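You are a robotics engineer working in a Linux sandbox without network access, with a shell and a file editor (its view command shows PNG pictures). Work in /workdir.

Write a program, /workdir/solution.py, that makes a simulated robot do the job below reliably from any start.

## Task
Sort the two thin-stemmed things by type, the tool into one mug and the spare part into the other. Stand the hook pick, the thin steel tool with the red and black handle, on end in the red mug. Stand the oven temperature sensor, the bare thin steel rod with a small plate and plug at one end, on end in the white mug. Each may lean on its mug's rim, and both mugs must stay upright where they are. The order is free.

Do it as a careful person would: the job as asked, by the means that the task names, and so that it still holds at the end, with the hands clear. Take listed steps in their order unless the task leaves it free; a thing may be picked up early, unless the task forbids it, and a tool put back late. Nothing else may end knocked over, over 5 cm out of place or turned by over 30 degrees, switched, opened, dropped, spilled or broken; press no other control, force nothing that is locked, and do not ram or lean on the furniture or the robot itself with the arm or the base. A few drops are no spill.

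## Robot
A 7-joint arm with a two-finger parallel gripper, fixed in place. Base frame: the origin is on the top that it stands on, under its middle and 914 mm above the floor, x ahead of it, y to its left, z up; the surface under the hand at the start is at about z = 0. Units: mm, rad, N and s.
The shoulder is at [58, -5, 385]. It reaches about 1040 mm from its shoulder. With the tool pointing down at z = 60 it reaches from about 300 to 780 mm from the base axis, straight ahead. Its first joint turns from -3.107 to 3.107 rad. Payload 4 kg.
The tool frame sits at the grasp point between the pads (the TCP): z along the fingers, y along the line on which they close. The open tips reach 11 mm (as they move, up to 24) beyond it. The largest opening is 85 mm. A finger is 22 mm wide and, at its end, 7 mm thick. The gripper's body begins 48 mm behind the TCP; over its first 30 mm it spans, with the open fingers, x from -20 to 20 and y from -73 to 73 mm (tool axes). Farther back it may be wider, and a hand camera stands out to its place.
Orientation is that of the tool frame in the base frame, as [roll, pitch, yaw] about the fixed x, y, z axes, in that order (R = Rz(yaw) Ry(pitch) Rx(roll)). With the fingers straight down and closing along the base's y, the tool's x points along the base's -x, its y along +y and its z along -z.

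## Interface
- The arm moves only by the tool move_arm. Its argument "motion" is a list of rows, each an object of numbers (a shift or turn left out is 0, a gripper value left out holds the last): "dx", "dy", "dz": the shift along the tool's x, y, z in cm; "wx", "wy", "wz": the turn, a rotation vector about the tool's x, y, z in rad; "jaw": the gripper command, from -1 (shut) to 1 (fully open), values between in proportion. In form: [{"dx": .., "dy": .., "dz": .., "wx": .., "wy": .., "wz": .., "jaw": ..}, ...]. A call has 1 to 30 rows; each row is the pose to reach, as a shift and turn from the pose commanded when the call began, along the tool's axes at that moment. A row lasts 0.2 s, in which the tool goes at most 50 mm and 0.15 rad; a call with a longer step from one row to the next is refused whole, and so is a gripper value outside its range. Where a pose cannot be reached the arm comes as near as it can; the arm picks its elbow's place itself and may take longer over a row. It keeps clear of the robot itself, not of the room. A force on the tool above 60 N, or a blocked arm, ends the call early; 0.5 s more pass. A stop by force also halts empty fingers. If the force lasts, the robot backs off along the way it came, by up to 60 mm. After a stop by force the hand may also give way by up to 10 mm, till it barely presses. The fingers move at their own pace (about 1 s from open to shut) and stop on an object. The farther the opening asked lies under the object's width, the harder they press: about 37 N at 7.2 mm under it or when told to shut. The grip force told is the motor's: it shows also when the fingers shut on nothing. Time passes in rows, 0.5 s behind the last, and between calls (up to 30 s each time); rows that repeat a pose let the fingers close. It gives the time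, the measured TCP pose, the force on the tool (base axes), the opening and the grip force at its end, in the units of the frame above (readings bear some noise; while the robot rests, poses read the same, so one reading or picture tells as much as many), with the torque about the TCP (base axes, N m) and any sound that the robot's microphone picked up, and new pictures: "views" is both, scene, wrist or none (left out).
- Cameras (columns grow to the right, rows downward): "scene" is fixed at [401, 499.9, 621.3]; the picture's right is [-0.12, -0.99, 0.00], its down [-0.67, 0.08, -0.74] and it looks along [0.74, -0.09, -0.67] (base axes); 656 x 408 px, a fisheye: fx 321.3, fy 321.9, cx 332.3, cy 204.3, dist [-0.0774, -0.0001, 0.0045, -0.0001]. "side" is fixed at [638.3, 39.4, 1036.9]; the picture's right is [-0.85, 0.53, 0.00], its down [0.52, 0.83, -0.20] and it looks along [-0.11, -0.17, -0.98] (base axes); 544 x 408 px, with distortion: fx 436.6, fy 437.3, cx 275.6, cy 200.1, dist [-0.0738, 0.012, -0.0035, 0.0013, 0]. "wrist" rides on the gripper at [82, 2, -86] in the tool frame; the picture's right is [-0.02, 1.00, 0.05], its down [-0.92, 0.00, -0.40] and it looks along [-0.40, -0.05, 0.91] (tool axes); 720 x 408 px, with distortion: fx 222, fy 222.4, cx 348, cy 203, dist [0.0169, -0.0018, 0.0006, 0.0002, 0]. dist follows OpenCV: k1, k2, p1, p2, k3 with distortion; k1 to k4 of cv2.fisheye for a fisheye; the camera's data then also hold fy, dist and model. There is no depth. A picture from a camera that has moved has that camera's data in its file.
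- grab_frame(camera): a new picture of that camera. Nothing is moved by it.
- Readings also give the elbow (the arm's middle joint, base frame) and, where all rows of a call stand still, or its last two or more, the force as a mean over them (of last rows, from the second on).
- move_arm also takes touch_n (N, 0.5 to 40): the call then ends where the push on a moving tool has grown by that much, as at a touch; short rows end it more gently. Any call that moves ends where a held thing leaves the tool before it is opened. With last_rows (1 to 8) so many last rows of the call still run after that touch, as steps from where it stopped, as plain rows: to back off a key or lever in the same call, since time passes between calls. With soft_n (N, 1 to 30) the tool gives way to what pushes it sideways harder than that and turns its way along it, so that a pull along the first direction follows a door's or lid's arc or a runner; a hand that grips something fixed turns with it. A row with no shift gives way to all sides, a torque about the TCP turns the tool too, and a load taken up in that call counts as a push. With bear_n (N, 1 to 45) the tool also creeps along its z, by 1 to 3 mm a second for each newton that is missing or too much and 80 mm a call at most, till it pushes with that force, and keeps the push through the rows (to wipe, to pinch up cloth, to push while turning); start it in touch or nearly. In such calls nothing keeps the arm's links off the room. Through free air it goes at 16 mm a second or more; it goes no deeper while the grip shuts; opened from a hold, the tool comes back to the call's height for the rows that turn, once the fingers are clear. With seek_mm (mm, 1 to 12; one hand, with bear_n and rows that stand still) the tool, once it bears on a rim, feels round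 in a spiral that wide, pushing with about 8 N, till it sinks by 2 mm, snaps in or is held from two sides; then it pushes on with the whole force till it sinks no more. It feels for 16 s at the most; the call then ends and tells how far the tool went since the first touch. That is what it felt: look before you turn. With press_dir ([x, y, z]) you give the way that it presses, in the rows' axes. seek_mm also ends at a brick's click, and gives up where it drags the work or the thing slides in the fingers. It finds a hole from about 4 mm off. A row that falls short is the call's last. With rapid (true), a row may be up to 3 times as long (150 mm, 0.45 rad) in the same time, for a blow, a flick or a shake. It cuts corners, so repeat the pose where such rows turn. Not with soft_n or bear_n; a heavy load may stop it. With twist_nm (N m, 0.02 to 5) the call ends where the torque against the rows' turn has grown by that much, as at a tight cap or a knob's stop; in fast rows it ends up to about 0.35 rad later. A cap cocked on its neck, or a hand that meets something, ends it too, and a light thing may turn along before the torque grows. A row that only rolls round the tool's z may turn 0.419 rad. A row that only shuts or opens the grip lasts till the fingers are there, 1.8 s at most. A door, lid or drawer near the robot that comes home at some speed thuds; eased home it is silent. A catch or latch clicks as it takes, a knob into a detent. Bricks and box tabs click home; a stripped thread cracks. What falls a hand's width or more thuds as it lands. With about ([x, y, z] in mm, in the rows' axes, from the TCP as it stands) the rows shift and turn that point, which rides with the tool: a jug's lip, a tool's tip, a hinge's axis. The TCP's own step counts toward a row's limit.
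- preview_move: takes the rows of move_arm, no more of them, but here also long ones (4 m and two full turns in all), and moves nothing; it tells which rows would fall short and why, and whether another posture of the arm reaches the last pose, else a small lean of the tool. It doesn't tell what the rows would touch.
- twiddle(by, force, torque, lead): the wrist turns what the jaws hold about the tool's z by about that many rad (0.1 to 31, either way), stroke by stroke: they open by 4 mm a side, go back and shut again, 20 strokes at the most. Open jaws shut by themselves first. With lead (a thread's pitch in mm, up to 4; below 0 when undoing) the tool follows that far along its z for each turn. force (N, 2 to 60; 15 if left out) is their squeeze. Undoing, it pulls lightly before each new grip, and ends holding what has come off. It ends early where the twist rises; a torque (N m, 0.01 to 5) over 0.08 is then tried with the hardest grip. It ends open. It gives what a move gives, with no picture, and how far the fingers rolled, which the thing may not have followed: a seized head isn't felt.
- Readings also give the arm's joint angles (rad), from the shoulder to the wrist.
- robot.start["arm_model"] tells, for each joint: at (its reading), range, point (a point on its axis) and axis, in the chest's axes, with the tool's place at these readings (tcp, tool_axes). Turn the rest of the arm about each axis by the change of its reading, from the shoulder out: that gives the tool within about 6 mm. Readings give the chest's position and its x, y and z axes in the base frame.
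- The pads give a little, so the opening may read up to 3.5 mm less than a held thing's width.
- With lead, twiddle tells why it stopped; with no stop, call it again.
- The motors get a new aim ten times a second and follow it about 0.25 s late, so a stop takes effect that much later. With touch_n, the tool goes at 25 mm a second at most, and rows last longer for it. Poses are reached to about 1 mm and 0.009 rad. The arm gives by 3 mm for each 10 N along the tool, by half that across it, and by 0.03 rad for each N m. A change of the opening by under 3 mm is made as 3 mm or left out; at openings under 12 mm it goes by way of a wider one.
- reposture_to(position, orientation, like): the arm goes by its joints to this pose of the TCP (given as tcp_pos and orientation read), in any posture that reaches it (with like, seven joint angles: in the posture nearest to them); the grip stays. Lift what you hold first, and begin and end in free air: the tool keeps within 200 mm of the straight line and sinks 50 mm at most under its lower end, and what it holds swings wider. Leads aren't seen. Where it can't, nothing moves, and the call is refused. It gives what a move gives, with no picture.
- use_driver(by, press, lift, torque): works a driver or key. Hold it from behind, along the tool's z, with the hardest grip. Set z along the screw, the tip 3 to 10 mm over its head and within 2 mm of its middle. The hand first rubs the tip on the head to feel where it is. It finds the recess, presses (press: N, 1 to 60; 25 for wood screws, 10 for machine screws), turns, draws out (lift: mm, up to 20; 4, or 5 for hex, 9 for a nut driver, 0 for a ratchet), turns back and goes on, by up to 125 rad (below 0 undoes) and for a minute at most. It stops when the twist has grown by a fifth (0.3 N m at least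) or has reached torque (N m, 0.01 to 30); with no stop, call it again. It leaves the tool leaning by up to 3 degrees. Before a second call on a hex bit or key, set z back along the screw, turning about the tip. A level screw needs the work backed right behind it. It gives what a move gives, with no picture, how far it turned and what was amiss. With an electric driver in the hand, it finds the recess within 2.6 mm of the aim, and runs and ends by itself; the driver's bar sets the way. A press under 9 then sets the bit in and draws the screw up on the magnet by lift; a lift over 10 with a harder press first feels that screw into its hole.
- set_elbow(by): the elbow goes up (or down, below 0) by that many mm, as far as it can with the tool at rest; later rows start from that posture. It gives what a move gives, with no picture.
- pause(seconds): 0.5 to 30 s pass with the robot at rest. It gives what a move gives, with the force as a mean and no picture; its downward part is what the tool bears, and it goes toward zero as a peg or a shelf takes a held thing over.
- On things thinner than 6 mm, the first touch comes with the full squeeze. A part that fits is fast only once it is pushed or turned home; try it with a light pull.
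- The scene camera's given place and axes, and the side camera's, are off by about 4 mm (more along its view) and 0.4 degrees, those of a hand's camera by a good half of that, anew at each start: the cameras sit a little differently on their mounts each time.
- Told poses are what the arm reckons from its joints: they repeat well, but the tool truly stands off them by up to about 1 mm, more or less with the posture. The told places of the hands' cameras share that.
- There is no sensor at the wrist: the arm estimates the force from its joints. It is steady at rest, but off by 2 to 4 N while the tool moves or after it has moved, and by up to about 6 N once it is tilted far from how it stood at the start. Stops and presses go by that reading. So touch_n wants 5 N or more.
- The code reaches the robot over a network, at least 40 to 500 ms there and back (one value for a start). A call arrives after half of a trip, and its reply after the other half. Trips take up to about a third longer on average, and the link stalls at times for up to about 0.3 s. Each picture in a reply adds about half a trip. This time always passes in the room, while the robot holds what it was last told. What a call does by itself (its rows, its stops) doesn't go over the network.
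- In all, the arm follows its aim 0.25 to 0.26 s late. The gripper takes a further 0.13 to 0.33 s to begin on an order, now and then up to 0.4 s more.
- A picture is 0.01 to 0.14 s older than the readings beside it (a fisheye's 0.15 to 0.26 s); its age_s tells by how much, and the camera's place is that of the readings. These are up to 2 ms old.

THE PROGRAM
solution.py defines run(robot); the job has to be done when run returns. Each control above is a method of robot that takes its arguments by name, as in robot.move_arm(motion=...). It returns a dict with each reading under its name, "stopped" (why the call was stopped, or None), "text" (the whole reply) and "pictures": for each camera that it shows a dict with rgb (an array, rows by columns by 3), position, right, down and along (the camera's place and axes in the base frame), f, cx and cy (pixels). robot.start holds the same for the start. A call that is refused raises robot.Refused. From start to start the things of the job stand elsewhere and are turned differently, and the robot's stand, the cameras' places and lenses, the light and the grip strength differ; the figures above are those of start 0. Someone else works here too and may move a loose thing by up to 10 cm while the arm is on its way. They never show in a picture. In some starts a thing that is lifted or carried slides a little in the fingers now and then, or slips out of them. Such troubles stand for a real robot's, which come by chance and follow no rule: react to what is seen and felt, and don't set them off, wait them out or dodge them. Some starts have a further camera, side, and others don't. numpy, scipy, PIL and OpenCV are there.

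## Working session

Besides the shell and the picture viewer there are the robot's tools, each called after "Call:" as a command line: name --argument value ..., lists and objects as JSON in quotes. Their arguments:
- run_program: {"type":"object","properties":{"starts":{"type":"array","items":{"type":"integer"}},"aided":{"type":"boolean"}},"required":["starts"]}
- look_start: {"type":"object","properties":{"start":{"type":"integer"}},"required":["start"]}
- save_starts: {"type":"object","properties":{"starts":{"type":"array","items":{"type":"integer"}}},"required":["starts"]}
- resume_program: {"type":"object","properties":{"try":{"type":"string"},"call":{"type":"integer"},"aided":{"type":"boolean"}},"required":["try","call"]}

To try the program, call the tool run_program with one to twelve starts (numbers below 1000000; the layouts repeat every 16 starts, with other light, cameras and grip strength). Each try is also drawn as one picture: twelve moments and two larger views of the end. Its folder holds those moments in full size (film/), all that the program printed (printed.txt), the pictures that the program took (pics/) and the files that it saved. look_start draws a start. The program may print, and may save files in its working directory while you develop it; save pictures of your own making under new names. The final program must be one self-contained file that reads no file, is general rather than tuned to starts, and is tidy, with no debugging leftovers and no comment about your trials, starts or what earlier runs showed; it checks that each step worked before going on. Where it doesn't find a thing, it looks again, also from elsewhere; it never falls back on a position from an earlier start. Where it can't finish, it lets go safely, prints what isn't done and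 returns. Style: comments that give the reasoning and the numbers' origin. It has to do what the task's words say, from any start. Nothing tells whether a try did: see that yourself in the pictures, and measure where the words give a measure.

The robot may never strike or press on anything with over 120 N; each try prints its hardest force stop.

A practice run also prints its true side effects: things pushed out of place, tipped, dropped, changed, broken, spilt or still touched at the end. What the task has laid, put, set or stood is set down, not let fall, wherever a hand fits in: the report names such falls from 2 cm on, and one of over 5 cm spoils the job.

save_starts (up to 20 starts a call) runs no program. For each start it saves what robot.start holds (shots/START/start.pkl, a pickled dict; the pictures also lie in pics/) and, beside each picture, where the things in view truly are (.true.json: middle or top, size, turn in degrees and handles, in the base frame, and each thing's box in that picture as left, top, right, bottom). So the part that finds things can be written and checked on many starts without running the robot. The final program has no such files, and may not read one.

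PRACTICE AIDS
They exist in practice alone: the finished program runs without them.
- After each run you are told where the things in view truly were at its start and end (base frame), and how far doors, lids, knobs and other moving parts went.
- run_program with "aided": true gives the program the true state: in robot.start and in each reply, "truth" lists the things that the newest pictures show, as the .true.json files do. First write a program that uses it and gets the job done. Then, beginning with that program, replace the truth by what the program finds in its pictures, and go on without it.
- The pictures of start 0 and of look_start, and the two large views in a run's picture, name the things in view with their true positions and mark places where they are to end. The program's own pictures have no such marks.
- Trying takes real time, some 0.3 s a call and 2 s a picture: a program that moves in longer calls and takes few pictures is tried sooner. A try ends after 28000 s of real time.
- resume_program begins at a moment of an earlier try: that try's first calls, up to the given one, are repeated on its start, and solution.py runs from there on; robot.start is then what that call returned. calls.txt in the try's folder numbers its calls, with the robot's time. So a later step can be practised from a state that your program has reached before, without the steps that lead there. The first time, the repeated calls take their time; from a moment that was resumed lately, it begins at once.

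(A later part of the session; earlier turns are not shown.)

```bash
cd /workdir && cat parts/a_head.py parts/b_view.py parts/c_things.py parts/d_find.py
```

```text
"""Stand the hook pick in the red mug and the oven sensor in the white mug.

Each thing is taken by its thin stem and stood heavy end down, which keeps its
weight inside the mug. All seeing is done with the wrist camera, the only one
that can always be pointed at the work. Units are mm, rad and N, in the base
frame unless a comment says otherwise.
"""
import itertools
from dataclasses import dataclass
from types import SimpleNamespace

import cv2
import numpy as np
from scipy import ndimage
from scipy.spatial.distance import cdist
from scipy.spatial.transform import Rotation

X, Y, UP = np.eye(3)


class Setback(Exception):
    """A step did not work out; the job surveys the counter again and carries on."""


class Astray(Setback):
    """Only the thing in work is not where it should be, so only it is looked for."""


def unit(v):
    v = np.asarray(v, float)
    return v / np.linalg.norm(v, axis=-1, keepdims=True)


def spin(axis, angle):
    """Rotation matrices about one unit axis, for one angle or many."""
    k = np.cross(np.eye(3), axis)
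    angle = np.asarray(angle, float)[..., None, None]
    return np.eye(3) + np.sin(angle) * k + (1 - np.cos(angle)) * (k @ k)


def heading(yaw):
    return np.stack([np.cos(yaw), np.sin(yaw), np.zeros_like(yaw)], -1)


def combos(*choices):
    """Every combination of the choices, as one flat array for each."""
    return [g.ravel() for g in np.meshgrid(*choices, indexing="ij")]


def disk(radius):
    return cv2.getStructuringElement(cv2.MORPH_ELLIPSE, (2 * radius + 1,) * 2)


# ------------------------------------------------------------------ pictures

class View:
    """A wrist picture, scaled so that the white counter reads 1, 1, 1."""

    def __init__(self, reading):
        pic = reading["pictures"]["wrist"]
        self.eye = np.array(pic["position"], float)
        self.axes = np.array([pic["right"], pic["down"], pic["along"]], float)
        self.focal = np.array([pic["f"], pic.get("fy", pic["f"])])
        self.middle = np.array([pic["cx"], pic["cy"]])
        self.dist = np.array(pic.get("dist", np.zeros(5)), float)
        self.tcp, self.tool = tool_pose(reading)
        rgb = np.asarray(pic["rgb"], np.float32)
        self.size = np.array(rgb.shape[1::-1])
        # The counter is the palest thing: take the palest 5 % of the pixels.
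        pale = rgb.min(2)
        self.rgb = rgb / np.median(rgb[pale >= np.percentile(pale, 95)], 0)
        self.clear = self._beside_fingers(reading["width"])

    def _beside_fingers(self, opening):
        """1 where the room shows, 0 where the hand is in the way."""
        clear = np.ones(self.rgb.shape[:2], np.float32)
        for block in finger_blocks(opening):
            corners = self.project(self.tcp + block @ self.tool.T, limit=np.inf)
            cv2.fillConvexPoly(clear, cv2.convexHull(np.int32(corners.round())), 0)
        return clear

    def project(self, points, limit=4.0):
        """Pixels of points; those behind or far beside the lens fall outside."""
        local = (points - self.eye) @ self.axes.T
        depth = np.maximum(local[..., 2], 1e-3)
        x, y = local[..., 0] / depth, local[..., 1] / depth
        outside = x * x + y * y > limit
        r2 = np.minimum(x * x + y * y, 4.0)
        k1, k2, p1, p2, k3 = self.dist
        gain = 1 + r2 * (k1 + r2 * (k2 + r2 * k3))
        bent = np.stack([x * gain + 2 * p1 * x * y + p2 * (r2 + 2 * x * x),
                         y * gain + 2 * p2 * x * y + p1 * (r2 + 2 * y * y)], -1)
        return np.where(outside[..., None], -99.0, bent * self.focal + self.middle)

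    def sample(self, points, image=None):
        """The colours at a 2-D array of points, and which of them are in sight."""
        pixels = self.project(points).astype(np.float32)
        values = cv2.remap(self.rgb if image is None else image, pixels, None,
                           cv2.INTER_LINEAR, borderMode=cv2.BORDER_REPLICATE)
        return values, cv2.remap(self.clear, pixels, None, cv2.INTER_LINEAR) > 0.99


def tool_pose(reading):
    return (np.array(reading["tcp_pos"], float),
            Rotation.from_euler("xyz", reading["orientation"]).as_matrix())


def tip_reach(opening):
    """How far the tips lie beyond the TCP: 24 shut, 11 open, on an arc between."""
    return 24 - 13 * (max(opening, 0) / 85) ** 2


def finger_blocks(opening):
    """Corners (tool frame) of convex blocks that cover the hand in the picture."""
    def section(half_x, inner, outer, z):
        return [(x, y, z) for x in (-half_x, half_x) for y in (inner, outer)]

    gap, tip = opening / 2, tip_reach(opening)
    pad = section(14, gap - 2.5, gap + 10, tip + 2) + section(14, gap - 2.5, gap + 17, tip - 38)
    link = section(21, gap - 5, gap + 30, tip - 36) + section(22, 4, 76, -75)
    palm = section(40, -40, 40, -72) + section(22, -26, 26, -47)
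    return [np.array(b) * (1, side, 1) for b in (pad, link, palm) for side in (-1, 1)]


def saturation(rgb):
    return 1 - rgb.min(-1) / np.maximum(rgb.max(-1), 1e-3)


def redness(rgb):
    """1 for red, 0 for grey, yellow and brass."""
    return np.clip(4 * (rgb[..., 0] - rgb[..., 1]) / (rgb[..., 0] + 0.1) - 1, 0, 1)


def is_white(rgb):
    return (rgb.min(-1) > 0.38) & (saturation(rgb) < 0.25)


def level_grid(centre, half_x, half_y, step, yaw=0.0):
    """Points on a level plane, columns along the heading yaw and rows across it."""
    x, y = np.meshgrid(np.arange(-half_x, half_x + step / 2, step),
                       np.arange(-half_y, half_y + step / 2, step))
    return centre + x[..., None] * heading(yaw) + y[..., None] * heading(yaw + np.pi / 2)


def find_front_edge(views, height):
    """(yaw, distance from the origin) of the line where white counter meets wood."""
    grid = level_grid(np.array([450, 0, height]), 650, 900, 3)
    border, white_area = [], []
    for view in views:
        rgb, seen = view.sample(grid, cv2.GaussianBlur(view.rgb, (0, 0), 0.8))
        white = cv2.morphologyEx(np.uint8(is_white(rgb) & seen), cv2.MORPH_OPEN, disk(2))
        outline = white > cv2.erode(white, disk(1))
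        wood = (saturation(rgb) > 0.35) & (rgb.max(-1) > 0.2)
        # A border on wood votes twice, one on anything else that is dark once.
        for beyond in (wood, wood | (rgb.max(-1) < 0.3)):
            beyond = cv2.erode(np.uint8(beyond & seen), disk(1))
            border.append(grid[outline & (cv2.dilate(beyond, disk(4)) > 0)])
        white_area.append(grid[::3, ::3][white[::3, ::3] > 0])
    border, white_area = np.vstack(border), np.vstack(white_area)
    # The robot is clamped to that edge, so the line passes within 400 of it.
    bins = np.arange(0, 480, 2.0)
    best = (0, 0, 0)
    for yaw in np.radians(np.arange(-180, 180, 0.5)):
        out = heading(yaw + np.pi / 2)
        votes = np.convolve(np.histogram(border @ out, bins)[0], np.ones(3), "same")
        white = np.histogram(white_area @ out, bins)[0].cumsum()
        # White within 60 beyond a line speaks against it.
        score = votes[:200] - 0.5 * (white[30:230] - white[3:203])
        best = max(best, (score.max(), yaw, bins[score.argmax()] + 1))
    score, yaw, distance = best
    if score < 50:
        return None
    on_line = border[np.abs(border @ heading(yaw + np.pi / 2) - distance) < 5]
    slope, distance = np.polyfit(on_line @ heading(yaw), on_line @ heading(yaw + np.pi / 2), 1)
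    return yaw + slope, distance


def find_counter_end(views, room):
    """How far along the counter its white top meets the dark range, or None."""
    grid = level_grid(room.to_base((1000, -300, 0)), 450, 280, 2, room.yaw)
    votes = 0.0
    for view in views:
        rgb, seen = view.sample(grid)
        near, far = rgb[:, :-8].mean(-1), rgb[:, 8:].mean(-1)
        votes += (seen[:, :-8] & seen[:, 8:] & (near > 0.4) & (far < 0.55 * near)).mean(0)
    votes = ndimage.gaussian_filter1d(votes, 3)
    return room.to_room(grid[0, votes.argmax() + 4])[0] if votes.max() > 0.4 else None


# -------------------------------------------------------------------- things

@dataclass
class Pose:
    """Where a thing is: the middle of its heavy end, and the way to its tip."""
    foot: np.ndarray
    axis: np.ndarray

    def at(self, along):
        return self.foot + np.multiply.outer(along, self.axis)

    @property
    def yaw(self):
        return np.arctan2(self.axis[1], self.axis[0])

    def apart(self, other):
        return np.linalg.norm(self.at([20, 125]) - other.at([20, 125]), axis=1).max()


@dataclass(frozen=True)
class Thing:
    """A thing's shape, as measured in close pictures, from its heavy end on."""
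    name: str
    mug: str
    length: float
    head: tuple        # length and half width of the heavy end
    stem: float        # radius
    rests: tuple       # height of the axis at foot and tip when it lies
    handholds: tuple   # places where the fingers fit, to shift it on the counter

    def lying(self, x, y, yaw, height):
        """Its pose on the counter with its middle at x, y, for one place or many."""
        axis = unit(heading(yaw) + (self.rests[1] - self.rests[0]) / self.length * UP)
        middle = np.stack([x, y, np.full_like(x, height + np.mean(self.rests))], -1)
        return Pose(middle - self.length / 2 * axis, axis)

    def radius(self, along):
        return np.where(np.asarray(along) <= self.head[0], self.head[1], self.stem)

    def distance(self, points, pose):
        length, half_width = self.head
        head = line_distance(points, pose.at(half_width / 2), pose.at(length - 4)) - half_width
        return np.minimum(head, line_distance(points, pose.foot, pose.at(self.length)) - 4)


PICK = Thing("hook pick", "red", 217, (88, 10), 1.5, (9.5, 9.0), (40, 110, 130))
SENSOR = Thing("oven temperature sensor", "white", 175, (37, 20), 2.5, (7.4, 4.0),
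               (60, 80, 100, 125, 150))

# The impact driver as balls (ahead, up, radius): battery, grip, head, chuck and bit.
DRIVER = [(-28, 25, 34), (18, 25, 34), (-15, 70, 22), (-15, 100, 18), (-13, 130, 18),
          (-8, 162, 24), (-30, 203, 28), (-5, 212, 29), (22, 201, 26), (48, 199, 14),
          (66, 199, 11), (86, 199, 6), (100, 199, 7), (116, 199, 7)]


@dataclass
class Mug:
    top: np.ndarray          # middle of the rim
    handle: float = None     # its heading, where seen

    RADIUS = 39              # outside; the wall is 4 thick
    HEIGHT = 95
    FLOOR = 8

    def distance(self, points):
        body = post_distance(points, self.top, self.RADIUS)
        below_rim = self.top - 10 * UP
        if self.handle is None:
            return np.minimum(body, post_distance(points, below_rim, self.RADIUS + 38))
        loop = [post_distance(points, below_rim + (self.RADIUS + out) * heading(self.handle), 12)
                for out in (10, 28)]
        return np.min([body, *loop], 0)


# ------------------------------------------------------------ finding things

class Cues:
    """What a view shows near a point, in terms that hardly depend on the light:
    edges and their direction, paleness and redness."""

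    def __init__(self, view, near):
        self.view = view
        self.pixel = np.linalg.norm(near - view.eye) / view.focal[0]  # its width there
        rgb = cv2.GaussianBlur(view.rgb, (0, 0), max(0.7, 0.5 / self.pixel))
        pale = np.log(rgb[..., 1:].mean(2) + 0.1)
        edges = edge_field(pale)
        # The blurred share lets a search feel an edge from a few mm off.
        edges = 0.6 * edges + 0.6 * cv2.GaussianBlur(edges, (0, 0), max(1.0, 1.5 / self.pixel))
        self.image = np.dstack([edges, pale, redness(rgb)])

    def tube(self, points, direction, radius):
        """How well edges run along the sides of a tube through each point."""
        run = self.view.project(points + direction) - self.view.project(points)
        angle = 2 * np.arctan2(run[..., 1], run[..., 0])
        side = radius * unit(np.cross(points - self.view.eye, direction))
        sides = (self.view.sample(points + sign * side, self.image) for sign in (-1, 1))
        return sum(seen * (v[..., 0] * np.cos(angle) + v[..., 1] * np.sin(angle))
                   for v, seen in sides)

    def likeness(self, thing, pose, hidden=None):
        """How much the heavy end and the stem look the part in each pose, about 0 to 1."""
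        side = unit(np.cross(pose.foot - self.view.eye, pose.axis))
        broad = unit(np.cross(UP, pose.axis))
        ends = self.view.project(pose.at(np.array([40, 100])), limit=np.inf)
        angle = 2 * np.arctan2(*(ends[1] - ends[0]).T[::-1])

        def probe(along, across, rise=None):
            """Mean cues on both sides of the axis: on the outline, or with rise on the plug."""
            along, across = combos(along, np.r_[across, np.negative(across)])
            points = pose.at(along) + np.multiply.outer(across, side if rise is None else broad)
            points += (rise or 0) * np.cross(pose.axis, broad)
            values, seen = self.view.sample(points, self.image)
            if hidden:
                seen &= ~hidden(points)
            mean = np.einsum("mnc,mn->cn", values, seen) / np.maximum(seen.sum(0), len(along) / 3)
            return SimpleNamespace(lengthwise=mean[0] * np.cos(angle) + mean[1] * np.sin(angle),
                                   busy=mean[2], pale=mean[3], red=mean[4])

        if thing is PICK:  # a dark handle with a narrow neck and a red cap
            body, neck, stem = np.arange(12, 63, 10), (77, 82, 87), np.arange(95, 180, 12)
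            outline = (probe(body, 10.3).lengthwise + probe(neck, 7.3).lengthwise
                       - probe((-1, 90), (3.5, 5)).lengthwise)
            dark = (probe(body, 14).pale - probe(body, (2, 7)).pale
                    + probe(neck, 11).pale - probe(neck, 4).pale
                    + probe(95, 5).pale - probe(86, 3).pale)
            head = (0.18 * outline + 0.08 * dark
                    + 0.15 * probe(4, 3).red - 0.5 * probe((66, 74, 82), 2).red)
        else:  # two contacts on a pale plug, and the plate
            stem = np.linspace(48, 171, 11)
            outline = (probe((7.5, 12.5), 16.3, 7).lengthwise + probe(37.5, 20, 0).lengthwise
                       - 2 * probe((5.5, 14.5), (6, 13), 7).lengthwise
                       - probe((0, 20), (6, 12), 5).lengthwise
                       - probe((36, 38), (9, 17), 7).lengthwise
                       - probe((36, 38), (9, 17), -7).lengthwise)
            head = (0.2 * outline - 0.2 * probe((-14, 52), 13).busy - 0.2 * probe((8, 36), 30).busy
                    - np.maximum(-0.9 - probe((10, 20, 28), (0, 12)).pale, 0))
        # However thin a stem is, the lens puts its two edges over two pixels apart.
        radius = max(thing.stem, 1.2 * self.pixel)
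        core = probe(stem, 0.35 * radius)
        darker = np.clip(probe(stem, radius + 3).pale - core.pale, -0.1, 0.5)
        return head, (0.5 * probe(stem, radius).lengthwise + 0.4 * core.lengthwise + 0.5 * darker
                      - 0.6 * probe(stem, (radius + 6, 14)).busy
                      - 0.15 * probe(thing.length + np.array([8, 16, 24]), radius).lengthwise)


def edge_field(pale):
    """Each edge as a narrow ridge about 1 high, whatever its contrast: the cosine
    and sine of its doubled direction, and the ridge itself."""
    gy, gx = np.gradient(pale)
    edges = np.dstack([gy * gy - gx * gx, -2 * gx * gy, gx * gx + gy * gy])
    # A slope of 2.5 % a pixel lies above the grain and below the pick's faint shaft.
    return edges / (1.5 * cv2.GaussianBlur(edges[..., 2], (0, 0), 2.5)[..., None] + 0.025 ** 2)


def climb(score, seeds, spans):
    """The best score near the seeds, and where. Each value is scanned in turn,
    over a span that shrinks, and after each round the worse seeds drop out."""
    seeds = np.array(seeds, float)
    for size in (1, 0.9, 0.4, 0.15):
        for step in np.diag(spans)[np.flatnonzero(spans)]:
            tries = seeds[:, None] + np.outer(np.linspace(-size, size, 21), step)
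            scores = score(*tries.reshape(-1, len(spans)).T).reshape(len(seeds), -1)
            seeds = tries[np.arange(len(seeds)), scores.argmax(1)]
        seeds = seeds[np.argsort(-scores.max(1))[:len(seeds) // 4 + 1]]
    return scores.max(), seeds[0]


def both(head, stem):
    """One score from two, in which the weaker part counts most."""
    return 0.25 * (head + stem) + 0.5 * np.minimum(head, stem)


def narrow_marks(cues, thing, middle, half_size, yaw):
    """x, y and yaw of the likeliest places where something narrow and as long
    as the thing marks the plain top."""
    pad = int(thing.length / 6)
    grid = level_grid(middle, *np.add(half_size, 3 * pad), 3, yaw)
    values, seen = cues.view.sample(grid, cues.image)
    marked = seen * np.minimum(values[..., 2] + (values[..., 3] < -1), 0.6)
    offsets, turns = level_grid(0, 3 * pad, 3 * pad, 3, yaw), np.radians(np.arange(0, 360, 4))
    votes = []
    for turn in turns:
        along = offsets @ heading(turn) + thing.length / 2
        across = np.abs(offsets @ heading(turn + np.pi / 2))
        on, beside = ((along > 0) * (along < thing.length) * np.maximum(3.5 - np.abs(d), 0)
                      for d in (across, across - thing.radius(along) - 13))
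        kernel = on / on.sum() - 0.8 * beside / beside.sum()
        votes.append(cv2.filter2D(marked, -1, kernel)[pad:-pad, pad:-pad])
    votes = np.array(votes)
    peaks = np.argwhere(votes == ndimage.maximum_filter(votes, 5))
    turn, row, column = peaks[np.argsort(-votes[tuple(peaks.T)])[:150]].T
    return np.c_[grid[row + pad, column + pad, :2], turns[turn]]


def fit_lying(view, thing, room, near=None):
    """The score and pose of the best match on the counter. With near, the search
    keeps to where the thing may have been pushed from that pose."""
    middle, half_size = room.to_base((room.end / 2 + 50, -300, 7)), (room.end / 2 - 50, 300)
    if near:
        middle, half_size = near.at(thing.length / 2), (120, 120)
    cues = Cues(view, middle)
    seeds = narrow_marks(cues, thing, middle, half_size, room.yaw)
    if near:
        seeds[-1] = *middle[:2], near.yaw

    def pose(x, y, yaw, tip, foot, slide):
        """A seed with either half swung aside, and slid along itself."""
        shift = heading(yaw).T * slide + heading(yaw + np.pi / 2).T * (tip + foot) / 2
        return thing.lying(x + shift[0], y + shift[1], yaw + (tip - foot) / 120, room.height)

    score, values = climb(lambda *values: both(*cues.likeness(thing, pose(*values))),
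                          np.pad(seeds, ((0, 0), (0, 3))), (0, 0, 0, 8, 8, 26))
    return score, pose(*values)


def fit_held(before, view, thing, hold):
    """How the thing is held now, given how it was held in the view before: the
    pose in which its heavy end shows the same edges, and their correlation."""
    along, across = combos(np.arange(-2, thing.head[0] + 6), np.linspace(-1.2, 1.2, 41))
    on_head = np.outer(thing.head[1] * across, Y)[:, None] + 3 * np.cross(hold.axis, Y)
    pads = (15 * UP - hold.foot) @ hold.axis
    old, new = (Cues(v, v.tcp + v.tool @ hold.at(thing.head[0])) for v in (before, view))

    def pose(slide, swing, shift):
        axis = spin(Y, swing) @ hold.axis
        pivot = hold.at(pads) + np.multiply.outer(shift, np.cross(hold.axis, Y))
        return Pose(pivot + (axis.T * (slide - pads)).T, axis)

    def edges(cues, *values):
        points = cues.view.tcp + (pose(*values).at(along) + on_head) @ cues.view.tool.T
        found, seen = cues.view.sample(points, cues.image)
        found = found[..., :2] * seen[..., None]
        return found / np.sqrt((found ** 2).sum((0, 2), keepdims=True) + 1e-6)

    was = edges(old, *np.zeros((3, 1)))

    def score(slide, swing, shift):
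        change = np.abs(slide) + 100 * np.abs(swing) + 2 * np.abs(shift)
        return (was * edges(new, slide, swing, shift)).sum((0, 2)) - 0.001 * change

    # Slide and swing look much alike, so they are searched together on ever finer grids.
    values = np.zeros(3)
    for step, counts in ((2.5, (8, 10, 0)), (1.0, (3, 3, 3)), (0.5, (3, 3, 3))):
        offsets = np.c_[tuple(combos(*(range(-n, n + 1) for n in counts)))]
        tries = values + step * offsets * (1, 0.02, 1.5)
        scores = score(*tries.T)
        values = tries[scores.argmax()]
    return scores.max(), pose(*values)


def stem_votes(view, thing, top):
    """For each degree round a mug's rim, how much a stem seems to lean out there."""
    lean, back, aside = combos(np.radians(range(360)), range(0, 26, 3), range(-12, 13, 3))
    foot = (top + (Mug.FLOOR + 3 - Mug.HEIGHT) * UP
            + aside[:, None] * heading(lean + np.pi / 2) - back[:, None] * heading(lean))
    poses = Pose(foot, unit(top + (Mug.RADIUS - 7) * heading(lean) - foot))

    def before_mug(points):
        """There the mug's own edges could pass for a stem."""
        part = (top[2] - points[..., 2:]) / (view.eye[2] - points[..., 2:])
        off_middle = np.linalg.norm(points + part * (view.eye - points) - top, axis=-1)
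        return (points[..., 2] < top[2]) | (off_middle < Mug.RADIUS + 4)

    _, stem = Cues(view, top + 30 * UP).likeness(thing, poses, before_mug)
    return ndimage.maximum_filter1d(stem.reshape(360, -1).max(1), 17, mode="wrap")


def rim_votes(view, grid, step):
    """For each point of a level grid, how much of a mug's rim shows round it."""
    pale, seen = view.sample(grid, np.log(view.rgb[..., 1] + 0.1))
    edges = edge_field(cv2.GaussianBlur(pale, (0, 0), 0.8)) * cv2.erode(np.uint8(seen), disk(2))[..., None]
    x, y, _ = level_grid(0, 48, 48, step).transpose(2, 0, 1)
    ring, angle = np.exp(-((np.hypot(x, y) - Mug.RADIUS + 2) / 4) ** 2), 2 * np.arctan2(y, x)
    return -(cv2.filter2D(edges[..., 0], -1, ring * np.cos(angle))
             + cv2.filter2D(edges[..., 1], -1, ring * np.sin(angle))) / ring.sum()


def find_rims(views, middle, half_size, yaw=0.0, rises=(0,)):
    """The middles of the mugs' rims, the clearest first. Views agree on a rim only
    at its true height, so that is searched too, as rises over middle."""
    grids = np.array([level_grid(middle + rise * UP, *half_size, 1.5, yaw) for rise in rises])
    votes = np.array([[rim_votes(view, grid, 1.5) for grid in grids] for view in views])
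    votes = np.sort(votes, 0)[-3:].mean(0)  # it may be hidden in the other views
    rims = []
    while votes.max() > 0.3:  # half of what a rim in full view scores
        best = np.unravel_index(votes.argmax(), votes.shape)
        rims.append(grids[best])
        votes[:, np.linalg.norm(grids[best[0]] - grids[best], axis=-1) < 70] = 0
    return rims


def find_mugs(views, room):
    """Both mugs by colour, or None."""
    rims = find_rims(views, room.to_base((room.end / 2 + 50, -300, Mug.HEIGHT)),
                     (room.end / 2 - 50, 340), room.yaw, range(-21, 19, 3))
    turns = np.radians(np.arange(0, 360, 2))
    out, arc = heading(turns), np.radians(np.arange(-30, 76, 15))[:, None, None]
    mugs, reds = [], []
    for top in rims[:2]:
        wall = top + Mug.RADIUS * out - np.arange(20, 81, 20)[:, None, None] * UP
        # The handle is half a ring, 32 in radius and 13 thick, round a point 45 under the rim.
        loop = top + Mug.RADIUS * out - 45 * UP + 32 * (np.cos(arc) * out + np.sin(arc) * UP)
        red, handle = 0, 0
        for view in views:
            cues = Cues(view, top)
            values, seen = view.sample(wall, cues.image)
            red += (values[..., 4] * seen * (out @ (view.eye - top) > Mug.RADIUS)).mean()
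            rays = loop + np.multiply.outer(range(10, 91, 10), unit(view.eye - loop))
            shows = (post_distance(rays, top, Mug.RADIUS + 3) > 0).all(0)
            handle += (shows * cues.tube(loop, np.cos(arc) * UP - np.sin(arc) * out, 6.5)).sum(0)
        mugs.append(Mug(top, turns[ndimage.gaussian_filter1d(handle, 2, mode="wrap").argmax()]))
        reds.append(red)
    if len(mugs) < 2 or max(reds) < 2 * min(reds):
        return None
    return {"red": mugs[np.argmax(reds)], "white": mugs[np.argmin(reds)]}


def bare_counter(view):
    """Where the picture shows the bare top. Shadows and patches of lamplight fade
    into its white, whereas things are set off from it by an edge."""
    rgb = cv2.GaussianBlur(view.rgb, (0, 0), 1.0)
    slope = np.hypot(*np.gradient(np.log(rgb.min(2) + 0.25)))
    smooth = cv2.morphologyEx(np.uint8((slope < 0.05) & (rgb.max(2) > 0.27)), cv2.MORPH_OPEN, disk(1))
    _, patches = cv2.connectedComponents(smooth, connectivity=4)
    bare = smooth * (np.bincount(patches.ravel(), is_white(rgb).ravel()) > 150)[patches]
    return cv2.dilate(bare, disk(1))


def find_driver(views, room):
    """The balls (middle, radius) of the black impact driver, if it stands there."""
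    solid = np.array([(x, y, z) for x, z, r in DRIVER for y in (-0.6 * r, 0.6 * r)])
    beside = np.array([(x, y, z) for x, z, r in DRIVER for y in (-1.3 * r - 7, 1.3 * r + 7)])
    collar = [(95, y, 199) for y in (-18, 0, 18)]  # red, on its bit
    points = np.vstack([collar, solid, beside])
    images = [cv2.GaussianBlur(np.dstack([view.rgb.max(2) < 0.33, redness(view.rgb)]), (0, 0), 1.5)
              for view in views]

    def score(x, y, yaw):
        placed = np.c_[x, y, np.full_like(x, room.height)][:, None] + points @ spin(UP, -yaw)
        total = 0
        for view, image in zip(views, images):
            values, seen = view.sample(placed, image)
            dark, around = np.split(values[:, 3:, 0], 2, axis=1)
            total += (np.minimum(*np.split(seen[:, 3:], 2, axis=1)) * (1.5 * dark - around - 0.5)).mean(1)
            total += 0.15 * seen[:, 1] * (values[:, :3, 1] @ (-1, 2, -1))
        return total / len(views)

    grid = level_grid(room.to_base((room.end / 2 + 100, -250, 30)), room.end / 2 - 100, 250, 12, room.yaw)
    bare = sum(np.prod(view.sample(grid, 1 - image[..., 0]), 0) for view, image in zip(views, images))
    spots = grid.reshape(-1, 3)[np.argsort(bare, None)[:300]]
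    spot, yaw = combos(range(len(spots)), np.radians(np.arange(0, 360, 15)))
    seeds = np.c_[spots[spot, :2], yaw]
    best, (x, y, yaw) = climb(score, seeds[np.argsort(-score(*seeds.T))[:40]], (12, 12, 0.25))
    return [((x, y, room.height + up) + ahead * heading(yaw), radius)
            for ahead, up, radius in DRIVER if best > 0.1]


def map_clutter(views, room):
    """Which cells over the counter are filled. Columns rise from the top for as
    long as no view sees the bare top through them. The driver overhangs, so it
    is put in by its shape."""
    cells = room.cells()
    sightings, free = 0, False
    for view in views:
        bare, seen = view.sample(cells.reshape(len(cells), -1, 3), bare_counter(view))
        free |= seen & (bare > 0)
        sightings += seen
    filled = np.logical_and.accumulate((~free & (sightings > 1)).reshape(cells.shape[:3]), axis=2)
    for mug in room.mugs.values():  # their shape is known better than this map could tell
        filled &= post_distance(cells, mug.top + 200 * UP, mug.RADIUS + 14) > 0
    for middle, radius in find_driver(views, room):
        filled |= np.linalg.norm(cells - middle, axis=-1) < radius + 3
    return filled
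```

```bash
cd /workdir && cat parts/e_arm.py parts/f_motion.py; cat summ.py; cat dev.py; cat t_k.py
```

```text
# ------------------------------------------------------------ arm and room

class Arm:
    """Kinematics of the arm, for many postures at once."""

    # Rough travel of the hand for one radian of each joint.
    LEVER = np.array([800, 800, 500, 600, 350, 400, 180])

    def __init__(self, start):
        model = start["arm_model"]
        chest, axes = np.array(start["chest position"]), np.array(start["chest axes"])
        self.at = np.array(model["at"])
        self.low, self.high = np.array(model["range"]).T
        self.low[3] += 0.2  # a fully stretched arm cannot correct its aim
        self.points = np.array(model["point"]) @ axes + chest
        self.axes = unit(np.array(model["axis"]) @ axes)
        self.tcp = np.array(model["tcp"]) @ axes + chest
        self.tool = (np.array(model["tool_axes"]) @ axes).T
        tcp, self.tool_at_zero, joints, _ = (a[0] for a in self.forward(np.zeros((1, 7))))
        self.shoulder = np.r_[joints[0, :2], joints[1, 2]]
        self.links = np.diff(np.r_[joints[1::2, 2], tcp[2]])

    def forward(self, q):
        """TCP, tool axes (columns), joint points and joint axes of each posture."""
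        turn, shift = np.tile(np.eye(3), (len(q), 1, 1)), np.zeros((len(q), 3))
        points, axes = [], []
        for j in range(7):
            points.append(turn @ self.points[j] + shift)
            axes.append(turn @ self.axes[j])
            turn = turn @ spin(self.axes[j], q[:, j] - self.at[j])
            shift = points[j] - turn @ self.points[j]
        return turn @ self.tcp + shift, turn @ self.tool, np.stack(points, 1), np.stack(axes, 1)

    def pose(self, posture):
        tcp, tool, _, _ = self.forward(posture[None])
        return tcp[0], tool[0]

    def follow(self, q, tcp, tool):
        """Postures after a short move, and which of them arrive within the joints'
        ranges. Like move_arm, this takes the least joint motion."""
        q = q.copy()
        for _ in range(5):
            at, turn, points, axes = self.forward(q)
            miss = np.c_[(tcp - at) / 300, np.cross(turn, tool, axis=-2).sum(-1) / 2]
            jac = np.concatenate([np.cross(axes, at[:, None] - points) / 300, axes], 2)
            pull = np.linalg.solve(jac.transpose(0, 2, 1) @ jac + 1e-4 * np.eye(6), miss[..., None])
            q += np.clip((jac @ pull)[..., 0], -0.4, 0.4)
        in_range = ((q > self.low + 0.05) & (q < self.high - 0.05)).all(1)
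        return q, in_range & (np.abs(miss).max(1) < 2e-3)

    def solve(self, tcp, tool, swings=(-1.2, -0.8, -0.4, 0.0, 0.4)):
        """Postures for the poses, with the index of the pose that each one reaches.

        They are solved as for a ball shoulder and a ball wrist, with the elbow
        swung to several places and the wrist bent either way, and then
        corrected for the few mm by which the real joints are offset."""
        upper, fore, hand = self.links
        span = tcp - hand * tool[:, :, 2] - self.shoulder
        bend = ((span ** 2).sum(1) - upper ** 2 - fore ** 2) / (2 * upper * fore)
        index, swing, flip = combos(np.flatnonzero(np.abs(bend) < 0.98), swings, (1, -1))
        span, q4 = span[index], np.arccos(bend[index])
        ahead = unit(span)
        right = unit(np.cross(ahead, UP))
        rise = np.arctan2(fore * np.sin(q4), upper + fore * np.cos(q4))[:, None]
        out = np.cos(swing)[:, None] * np.cross(right, ahead) + np.sin(swing)[:, None] * right
        elbow = np.cos(rise) * ahead + np.sin(rise) * out
        q1, q2 = np.arctan2(elbow[:, 1], elbow[:, 0]), np.arccos(np.clip(elbow[:, 2], -1, 1))
        turn = spin(UP, q1) @ spin(Y, q2)
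        forearm = np.einsum("nji,nj->ni", turn, span - upper * elbow)
        q3 = -np.arctan2(forearm[:, 1], forearm[:, 0])
        turn = turn @ spin(UP, -q3) @ spin(Y, q4)
        rest = turn.transpose(0, 2, 1) @ tool[index] @ self.tool_at_zero.T
        q5 = -np.arctan2(flip * rest[:, 1, 2], flip * rest[:, 0, 2])
        q6 = flip * np.arccos(np.clip(rest[:, 2, 2], -1, 1))
        q7 = -np.arctan2(flip * rest[:, 2, 1], -flip * rest[:, 2, 0])
        q, good = self.follow(np.c_[q1, q2, q3, q4, q5, q6, q7], tcp[index], tool[index])
        good &= np.abs(q[:, 0]) < 1.7  # the elbow stays in front of the camera mast
        return q[good], index[good]


def box_distance(points, low, high):
    """Distance to a box, negative inside."""
    beyond = np.maximum(np.subtract(low, points), points - high)
    return np.linalg.norm(np.maximum(beyond, 0), axis=-1) + np.minimum(beyond.max(-1), 0)


def post_distance(points, top, radius):
    """Distance to an upright cylinder whose top has its middle at top."""
    side = np.hypot(points[..., 0] - top[0], points[..., 1] - top[1]) - radius
    above = points[..., 2] - top[2]
    return (np.hypot(np.maximum(side, 0), np.maximum(above, 0))
            + np.minimum(np.maximum(side, above), 0))


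def line_distance(points, a, b):
    part = np.clip((points - a) @ (b - a) / ((b - a) @ (b - a)), 0, 1)
    return np.linalg.norm(points - a - part[..., None] * (b - a), axis=-1)


class Room:
    """What the arm has to keep clear of.

    Its own axes run along the counter from the robot, out from the front edge,
    and up from the top. The fittings' sizes were measured in the cameras'
    pictures; their places follow from the counter's edges as seen in this run."""

    DEPTH = 615
    CELL = 6
    CORNER = np.array([160, -DEPTH, 5])  # first cell of the clutter map

    def __init__(self, yaw, distance):
        self.place(yaw, distance, 0.0)
        self.end = 800.0       # where the range begins; this near until it is seen
        self.filled = None     # the cells in which something stands or lies
        self.clutter = None    # distance from each cell to the nearest filled one
        self.mugs = {}         # by colour
        self.things = {}       # Pose of each thing that is not in the hand

    def place(self, yaw, distance, height):
        self.yaw, self.axes = yaw, spin(UP, yaw)
        self.origin = self.axes @ (0, distance, height)

    @property
    def height(self):
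        return self.origin[2]

    def raise_by(self, rise):
        """Correct the counter's height, and with it that of all that is on it."""
        self.origin = self.origin + rise * UP
        for mug in self.mugs.values():
            mug.top = np.r_[mug.top[:2], self.height + mug.HEIGHT]
        for pose in self.things.values():
            pose.foot = pose.foot + rise * UP

    def fill(self, filled):
        self.filled, self.clutter = filled, self.CELL * ndimage.distance_transform_edt(~filled)

    def unmap(self, thing, pose):
        """Take a lying thing out of the clutter map, where it is a low ridge."""
        cells = self.cells()
        under = cells * (1, 1, 0) + (self.height + 7) * UP
        self.fill(self.filled & ((thing.distance(under, pose) > 10) | (cells[..., 2] > self.height + 50)))

    def to_room(self, points):
        return (points - self.origin) @ self.axes

    def to_base(self, points):
        return np.asarray(points, float) @ self.axes.T + self.origin

    def cells(self):
        """The middles of the clutter map's cells."""
        shape = np.int32(((self.end - 8, -8, 260) - self.CORNER) / self.CELL)
        return self.to_base(self.CORNER + self.CELL * np.moveaxis(np.indices(shape), 0, -1))

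    def fittings(self, points):
        """Distance to the fixed furniture, the counter's top left aside."""
        local, far = self.to_room(points), 5000
        boxes = [((-far, -far, -far), (far, -self.DEPTH, far)),       # wall
                 ((-far, -far, 450), (far, -300, far)),               # wall cabinets
                 ((self.end - 10, -far, 395), (far, -215, far)),      # microwave
                 ((self.end, -far, -far), (far, 250, 150)),           # range, top propped up
                 ((-far, -far, -far), (self.end - 560, -490, 260)),   # gadgets at the wall
                 ((-far, -far, -far), (self.CORNER[0], -300, far))]   # unseen, beside the robot
        return np.min([box_distance(local, *box) for box in boxes], 0)

    def loose(self, points, ignore=()):
        """Distance to whatever stands or lies on the counter."""
        local = self.to_room(points)
        if self.clutter is None:  # not looked at yet: anything may be 250 tall
            return box_distance(local, (0, -self.DEPTH, 0), (2000, 30, 250))
        cell = (local - self.CORNER) / self.CELL
        inside = np.clip(cell, 0, np.array(self.clutter.shape) - 1)
        gap = ndimage.map_coordinates(self.clutter, np.moveaxis(inside, -1, 0), order=1)
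        gap = np.hypot(gap, self.CELL * np.linalg.norm(cell - inside, axis=-1)) - self.CELL / 2
        for colour, mug in self.mugs.items():
            if colour not in ignore:
                gap = np.minimum(gap, mug.distance(points))
        for thing, pose in self.things.items():
            if thing not in ignore:
                gap = np.minimum(gap, thing.distance(points, pose))
        return gap


# -------------------------------------------------------------------- motion

class Hand:
    """Moves the arm through the room, and knows what is in its fingers."""

    ROOMY = 14  # clearance asked for on the way; the room is known to about 8
    DOUBT = 13  # how far from the expected depth a touch may come
    EMPTY = 1.5  # an opening under this is half of the thinnest stem's

    def __init__(self, robot):
        self.robot = robot
        self.arm = Arm(robot.start)
        self.reading = robot.start
        self.tcp, self.tool = tool_pose(robot.start)  # as last commanded
        self.lens = View(robot.start)
        self.eye = (self.lens.eye - self.tcp) @ self.tool
        self.eye_axes = self.lens.axes @ self.tool
        self.room = None
        self.load = None  # (Thing, Pose in the tool frame)
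        self.random = np.random.default_rng(0)

    @property
    def posture(self):
        return np.array(self.reading["joint angles"], float)

    def balls(self, opening):
        """Balls (x, y, z, radius in the tool frame) that cover the hand; the
        first twelve are the fingers' pads."""
        gap, tip = opening / 2, tip_reach(opening)
        pads = [(x, side * (gap + 4), tip - back, 6)
                for x in (-6, 6) for side in (-1, 1) for back in (4, 15, 27)]
        pairs = [(0, gap + 10, tip - 45, 18), (0, 0.45 * gap + 32, -52, 24),  # linkage
                 (58, 28, -152, 29)]                                          # arm's own camera
        body = [(0, 0, -72, 34), (-30, 0, -102, 31), (55, 0, -120, 16),
                (*(self.eye - 13 * self.eye_axes[2]), 24)]
        wrist = [(0, 0, z, 45) for z in (-110, -150, -190, -230)]
        return np.array(pads + pairs + [(x, -y, z, r) for x, y, z, r in pairs] + body + wrist)

    def clearance(self, q, opening=None, load=None, ignore=(), touching=False):
        """The least gap round the robot in each posture. With touching, the pads
        and the load may be on the counter."""
        tcp, tool, joints, axes = self.arm.forward(q)
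        balls = self.balls(self.reading["width"] if opening is None else opening)
        low_balls = 12
        if load:
            thing, hold = load
            along = np.linspace(8, thing.length, 16)
            balls = np.vstack([np.c_[hold.at(along), np.maximum(thing.radius(along), 6)], balls])
            low_balls += len(along)
        points = tcp[:, None] + balls[:, :3] @ tool.transpose(0, 2, 1)
        over_counter = points[..., 2] - self.room.height
        if touching:
            over_counter[:, :low_balls] = np.inf
        gap = np.min([over_counter, self.room.fittings(points), self.room.loose(points, ignore),
                      post_distance(points, self.arm.shoulder + 250 * UP, 110),   # own column
                      box_distance(points, (-110, -150, 0), (135, 215, 110))], 0)  # and stand
        shoulder, elbow, wrist = joints[:, 1], joints[:, 3], joints[:, 5]
        links = ([(shoulder + t * (elbow - shoulder), 60) for t in (0.4, 0.6, 0.8)]
                 + [(elbow + t * (wrist - elbow), 52) for t in (0.2, 0.36, 0.52, 0.68, 0.84)]
                 + [(elbow + side * 26 * axes[:, 3], 55) for side in (-1, 1)]
                 + [(wrist + side * 22 * axes[:, 5], 44) for side in (-1, 1)]
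                 + [(wrist + 45 * tool[:, :, 2], 54)])
        points = np.stack([point for point, _ in links], 1)
        link_gap = np.min([self.room.fittings(points), self.room.loose(points, ignore),
                           points[..., 2] - self.room.height,
                           post_distance(points, (-52, 167, 2000), 45)], 0)       # camera mast
        return np.minimum((gap - balls[:, 3]).min(1), (link_gap - [r for _, r in links]).min(1))

    def exposure(self, q):
        """How far, each way, the load is beyond where it could fall without harm:
        low over the middle of the counter, and not over the wrong mug."""
        if not self.load:
            return np.zeros((len(q), 0))
        (thing, hold), room = self.load, self.room
        tcp, tool, _, _ = self.arm.forward(q)
        middle = room.to_room(tcp + tool @ hold.at(70))
        wrong, = (room.to_room(mug.top) for colour, mug in room.mugs.items() if colour != thing.mug)
        return np.c_[(330, -470) - middle[:, :2], middle - (room.end - 120, -130, 220),
                     80 - np.linalg.norm((middle - wrong)[:, :2], axis=1)]

    def travel(self, a, b):
        return np.linalg.norm((a - b) * Arm.LEVER, axis=-1)

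    def route(self, goal, leeway):
        """Postures between which the joints can run straight to the goal, or None."""
        ends = np.array([self.posture, goal])
        at_ends = self.clearance(ends, load=self.load) - 1
        allowed = np.maximum(self.exposure(ends).max(0) + 25, 0) + leeway

        def passable(q):
            # The way may be as tight as an end is, but only near that end.
            needed = (at_ends + 0.04 * self.travel(q[:, None], ends)).min(1)
            roomy = self.clearance(q, load=self.load) >= np.minimum(needed, self.ROOMY)
            return roomy & (self.exposure(q) < allowed).all(1)

        def advance(a, b):
            """The last passable posture on the way from a to b."""
            way = np.linspace(a, b, int(self.travel(a, b) / 10) + 2)
            good = passable(way)
            return b if good.all() else way[max(good.argmin() - 2, 0)]

        def clear(a, b):
            return advance(a, b) is b

        path = list(ends) if clear(*ends) else self._grow_trees(ends, passable, advance)
        if path is None:
            return None
        for _ in range(3):  # cut the corners, then drop the stops that are not needed
            for _ in range(25 * (len(path) > 2)):
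                i, j = sorted(self.random.choice(len(path) - 1, 2, replace=False))
                a, b = (path[k] + self.random.random() * (path[k + 1] - path[k]) for k in (i, j))
                if clear(a, b):
                    path[i + 1:j + 1] = [a, b]
            for i in range(len(path) - 2, 0, -1):
                if clear(path[i - 1], path[i + 1]):
                    del path[i]
        return path

    def _grow_trees(self, ends, passable, advance):
        """Grow a tree from each end towards random postures, those on the least
        detour first, until the two meet (RRT-Connect)."""
        part, spread = self.random.random((2, 5000, 1))
        between = ends[0] + part * (ends[1] - ends[0])
        targets = between + self.random.normal(0, 350 * spread / Arm.LEVER)
        # Free space is a low slab, so the hand is turned widely but shifted little.
        tcp = self.arm.forward(between)[0] + self.random.normal(50 * UP, 100 * spread * (1, 1, 0.6))
        targets, good = self.arm.follow(targets, tcp, self.arm.forward(targets)[1])
        targets = targets[good & passable(targets)]
        targets = targets[np.argsort(self.travel(targets[:, None], ends).sum(1))]
        trees = [[[end]] for end in ends]  # each a list of paths from its end

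        def grow(tree, target):
            path = tree[self.travel(np.array([path[-1] for path in tree]), target).argmin()]
            reached = advance(path[-1], target)
            if self.travel(reached, path[-1]) > 15:
                tree.append(path + [reached])
            return path + [reached]

        for turn, target in enumerate(targets):
            own = grow(trees[turn % 2], target)
            other = grow(trees[1 - turn % 2], own[-1])
            if np.allclose(own[-1], other[-1]):
                path = own + other[-2::-1]
                return path[::-1] if turn % 2 else path
        return None

    def _arrived(self, reading, tcp, tool):
        """Keep the reading; rows count from the aim, unless the arm fell short."""
        self.reading = reading
        at, turned = tool_pose(reading)
        reached = (not reading["stopped"] and np.linalg.norm(at - tcp) < 4
                   and np.abs(turned - tool).max() < 0.03)
        self.tcp, self.tool = (tcp, tool) if reached else (at, turned)
        if self.load and reading["width"] < self.EMPTY:
            (thing, hold), self.load = self.load, None
            lost = Pose(at + turned @ hold.foot, turned @ hold.axis)
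            x, y, _ = lost.at(thing.length / 2)
            self.room.things[thing] = thing.lying(x, y, lost.yaw, self.room.height)
            raise Astray(f"the {thing.name} slipped out of the fingers")
        return reached

    def go(self, postures, costs):
        """Go to the cheapest posture that a clear route leads to; gives its index."""
        costs = np.array(costs, float)
        for leeway in (0, 30, 70, 150) if len(costs) else ():
            best = costs.argmin()
            path = self.route(postures[best], leeway)
            if path:
                for a, b in zip(path, path[1:]):
                    # In short legs reposture_to has no cause to choose a way of its own.
                    for q in np.linspace(a, b, int(self.travel(a, b) / 350) + 2)[1:]:
                        self._take_posture(q)
                return best
            costs[self.travel(postures, postures[best]) < 400] += 3000
        raise Setback("there is no clear way for the arm")

    def _take_posture(self, q):
        tcp, tool = self.arm.pose(q)
        try:
            reading = self.robot.reposture_to(
                position=tcp.tolist(), like=q.tolist(),
                orientation=Rotation.from_matrix(tool).as_euler("xyz").tolist())
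        except self.robot.Refused as refusal:
            raise Setback(f"a move was refused: {refusal}")
        if not self._arrived(reading, tcp, tool):
            raise Setback(f"a move ended early: {reading['stopped']}")

    def glide(self, tcp, tool=None, step=25.0, **options):
        """Go straight to a pose nearby, step mm in a row. Tells if it arrived."""
        tool = self.tool if tool is None else tool
        shift = (tcp - self.tcp) @ self.tool
        turn = Rotation.from_matrix(self.tool.T @ tool).as_rotvec()
        count = int(min(max(np.linalg.norm(shift) / step, np.linalg.norm(turn) / 0.08), 29)) + 1
        rows = [dict(zip(("dx", "dy", "dz", "wx", "wy", "wz"), row.tolist()))
                for row in np.linspace(0, np.r_[shift / 10, turn], count + 1)[1:]]
        return self._arrived(self.robot.move_arm(motion=rows, **options), tcp, tool)

    def lower(self, tcp, tool, down):
        """Go down until something is felt; tells how far beyond tcp that was."""
        self.glide(tcp - self.DOUBT * down, tool, step=5, touch_n=9)
        for _ in range(2):  # the force's error may feign a touch, so an early one is tried again
            if (self.tcp - tcp) @ down < -3:
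                self.glide(tcp + (self.DOUBT + 1) * down, tool, step=1, touch_n=6)
        return (self.tcp - tcp) @ down

    def jaws(self, opening):
        row = {"jaw": float(np.clip(opening / 42.5 - 1, -1, 1))}
        self._arrived(self.robot.move_arm(motion=[row, row]), self.tcp, self.tool)

    def look(self):
        """A picture at rest; the still row lets the arm settle and gives its pose."""
        self._arrived(self.robot.move_arm(motion=[{"dx": 0.0}], views="wrist"), self.tcp, self.tool)
        return View(self.reading)

    def in_picture(self, local):
        """Which points (tool frame) show in the picture above the fingers."""
        pixels = self.lens.project(self.lens.tcp + local @ self.lens.tool.T)
        tips = self.lens.project(self.lens.tcp + self.lens.tool @ (11, 0, 11))
        return ((pixels > 12) & (pixels < (self.lens.size[0] - 12, tips[1]))).all(-1)

    def in_sight(self, tcp, tool, points):
        """The share of the points that each pose shows with nothing in front of them."""
        local = (points - tcp[:, None]) @ tool
        shown = self.in_picture(local)
        if self.load:  # it covers a strip down the picture's middle
            shown &= np.abs(unit(local - self.eye)[..., 1]) > 0.14
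        if self.room.mugs:
            eye = (tcp + tool @ self.eye)[:, None]
            rays = points + np.multiply.outer(np.linspace(0.15, 0.85, 11), eye - points)
            shown &= (self.room.loose(rays, self.room.things) > 0).all(0)
        return shown.mean(-1)

    def look_from(self, eye, points, leeway=40, then=None):
        """Look at the points from near eye, in a posture that is close at hand
        and, where one is given, close to the posture that comes then."""
        count, askance = (1500, 0.35) if self.load else (500, 0.15)
        stray = self.random.normal(0, leeway, (count, 3))
        along = unit(unit(points.mean(0) - eye - stray) + self.random.normal(0, askance, (count, 3)))
        right = unit(np.cross(heading(self.random.uniform(0, 2 * np.pi, count)), along))
        tool = np.stack([right, np.cross(along, right), along], 2) @ self.eye_axes
        tcp = eye + stray - tool @ self.eye
        cost = (3000 * (1 - self.in_sight(tcp, tool, points))
                + 150 * np.linalg.norm(stray, axis=1) / leeway)
        q, index = self.arm.solve(tcp, tool)
        good = self.clearance(q, load=self.load) > self.ROOMY + 6
        if not good.any() and leeway < 100:
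            return self.look_from(eye, points, 2 * leeway, then)
        q = q[good]
        cost = (cost[index[good]] + self.travel(q, self.posture)
                + 10 * np.maximum(self.exposure(q), 0).sum(1))
        self.go(q, cost if then is None else cost + 2 * self.travel(q, then))
        return self.look()


import sys,glob,re
for d in sorted(glob.glob(f'runs/{sys.argv[1]}*'),key=lambda p:int(p.split('start')[1])):
    o=[];tag=''
    for l in open(d+'/debug.txt'):
        w=l.split()
        if l[0]=='[': tag=w[1];k=w[0];last=w
        elif w[0]=='fit' and tag=='locate' and l.strip()[-1]==']': o.append('L'+w[2])
        elif w[0]=='fit' and tag=='take': o.append('H'+w[2])
        elif w[0]=='GRIP': o.append(f'<{w[1][0]}{w[-6]} {w[-5]} {w[-4]} c{w[-1]}>')
        elif w[0]=='depth': o.append('d'+w[1])
        elif w[0]=='held': o.append('h'+w[1])
        elif w[0]=='stem': o.append('s'+w[1][:3])
        elif w[0] in('LAY','STAND'): o.append(w[0]+w[-1])
        elif w[0]=='!!': o.append(f'!{k}'+next((x for x in('slip','missed','not where','left the') if x in l),l[17:70])+re.sub(r'[ .]+',',',l[l.rindex('['):].strip()))
        elif w[0] in('no','MOVED','go') or w[0]=='STOP' and 'left the' not in l: o.append(l.strip()[:70])
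        elif w[0]=='rims' and tag=='survey': o.append('SURVEY')
        elif w[0]=='rims' and w[1]=='[]': o.append('norim')
    print(d[5:],f'{last[2]}s real{last[4]}:',*o)
import pickle,glob,os,sys,cv2,numpy as np,time
def load_parts(names):
    g=sys._getframe(1).f_globals
    for n in names:
        exec(compile(open(f'parts/{n}.py').read(),f'parts/{n}.py','exec'),g)
def log(run):
    L=pickle.load(open(f'runs/{run}/log.pkl','rb'))
    f=sorted(glob.glob(f'runs/{run}/pics/*wrist.png'),key=lambda p:int(os.path.basename(p).split('_')[0]))[1:]
    out=[]
    for (tag,name,r,hold,*rest),p in zip(L,f):
        r['pictures']['wrist']['rgb']=cv2.imread(p)[...,::-1].copy();r['file']=p
        out.append((tag,name,r,hold,*rest))
    return out
def show(ims,cols=2,name='v/a.png',scale=1.0):
    ims=[np.asarray(i) for i in ims]
    ims=[(np.clip(i,0,1.25)*200).astype(np.uint8) if i.dtype!=np.uint8 else i for i in ims]
    ims=[np.dstack([i]*3) if i.ndim==2 else i for i in ims]
    h=max(i.shape[0] for i in ims)+2;w=max(i.shape[1] for i in ims)+2
    ims=[cv2.copyMakeBorder(i,0,h-i.shape[0],0,w-i.shape[1],0) for i in ims]
    while len(ims)%cols: ims.append(ims[0]*0)
    im=np.vstack([np.hstack(ims[i:i+cols]) for i in range(0,len(ims),cols)])
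    if scale!=1: im=cv2.resize(im,None,fx=scale,fy=scale,interpolation=cv2.INTER_AREA if scale<1 else cv2.INTER_NEAREST)
    cv2.imwrite(name,im[...,::-1])
class FakeRobot:
    class Refused(Exception): pass
    def __init__(s,n): s.start=pickle.load(open(f'shots/{n}/start.pkl','rb'))
def truth_upto(L,k):
    T={}
    for e in L[:k+1]:
        for t in e[2].get('truth',[]):
            if 'size' not in t: continue
            key=t['name']
            if key in('mug','range knob','knob bezel'):
                old=[k for k in T if k[0]==key];d=[np.linalg.norm(np.subtract(T[k]['centre'],t['centre'])) for k in old]
                key=(key,len(old)) if len(old)<2 and min(d,default=99)>30 else old[int(np.argmin(d))]
            T[key]=t
    return T
RUNS=['006_start0','006_start6','006_start12']+[f'007_start{n}' for n in [1,2,3,4,5,7,8,9,10,11,13,14]]
def z0_of(L): return [t for e in L for t in e[2]['truth'] if t['name']=='mug'][0]['foot_top_z'][0]
def draw(v,pts,im=None,col=(0,255,0),r=2):
    if im is None: im=(np.clip(v.rgb,0,1.25)*200).astype(np.uint8).copy()
    for p in v.project(np.asarray(pts,float)).reshape(-1,2): cv2.circle(im,(int(round(p[0])),int(round(p[1]))),r,col,-1)
    return im
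def surveys(L):
    out=[];cur=[]
    for k,e in enumerate(L):
        if e[0]=='survey': cur.append(e[2])
        elif cur: out.append(cur);cur=[]
    return out
ALL=['a_head','b_view','c_things','d_find','e_arm','f_motion','g_plan','h_job']
def restore(run,k,L=None):
    """a Hand with the room as it was at look k of that run"""
    g=sys._getframe(1).f_globals;L=L or log(run);tag,name,r,hold,s=L[k]
    n=int(run.split('start')[1]);hand=g['Hand'](FakeRobot(n if os.path.exists(f'shots/{n}') else n%16))
    hand.reading=r;hand.tcp,hand.tool=g['tool_pose'](r);room=hand.room=g['Room'](s['yaw'],0);room.origin=s['origin'];room.end=s['end']
    TH={t.name:t for t in(g['PICK'],g['SENSOR'])}
    if s['filled']: b,sh=s['filled'];room.fill(np.unpackbits(b)[:np.prod(sh)].reshape(sh)>0)
    room.mugs={c:g['Mug'](*m) for c,m in s['mugs'].items()};room.things={TH[n]:g['Pose'](*p) for n,p in s['things'].items()}
    if hold: hand.load=TH[name],g['Pose'](*hold)
    return hand
def plan_picture(room,lines=(),sc=.7):
    u,v=np.meshgrid(np.arange(100,1000,1/sc),np.arange(40,-630,-1/sc));im=np.full(u.shape+(3,),255,np.uint8)
    for h,c in[(8,(200,200,200)),(40,(150,150,220)),(120,(100,200,100)),(200,(230,180,80))]:
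        p=room.to_base(np.dstack([u,v,u*0+h]));im[np.minimum(room.loose(p),room.fittings(p))<0]=c
    px=lambda p:tuple(np.int32((room.to_room(p)[:2]-(100,40))*(sc,-sc)).tolist())
    for a,b,c in lines: cv2.line(im,px(a),px(b),c);cv2.circle(im,px(a),2,c,-1)
    return im
from dev import *
ims=[]
for a in sys.argv[1:]:
    run,ks=a.split(':');f=sorted(glob.glob(f'runs/{run}/pics/*wrist.png'),key=lambda p:int(os.path.basename(p).split('_')[0]))[1:]
    for k in ks.split(','):
        im=cv2.imread(f[int(k)])[...,::-1].copy();cv2.putText(im,f'{run[9:]}:{k}',(5,20),0,.7,(0,255,0),2);ims.append(im)
show(ims,3 if len(ims)!=4 else 2,scale=.62)
```

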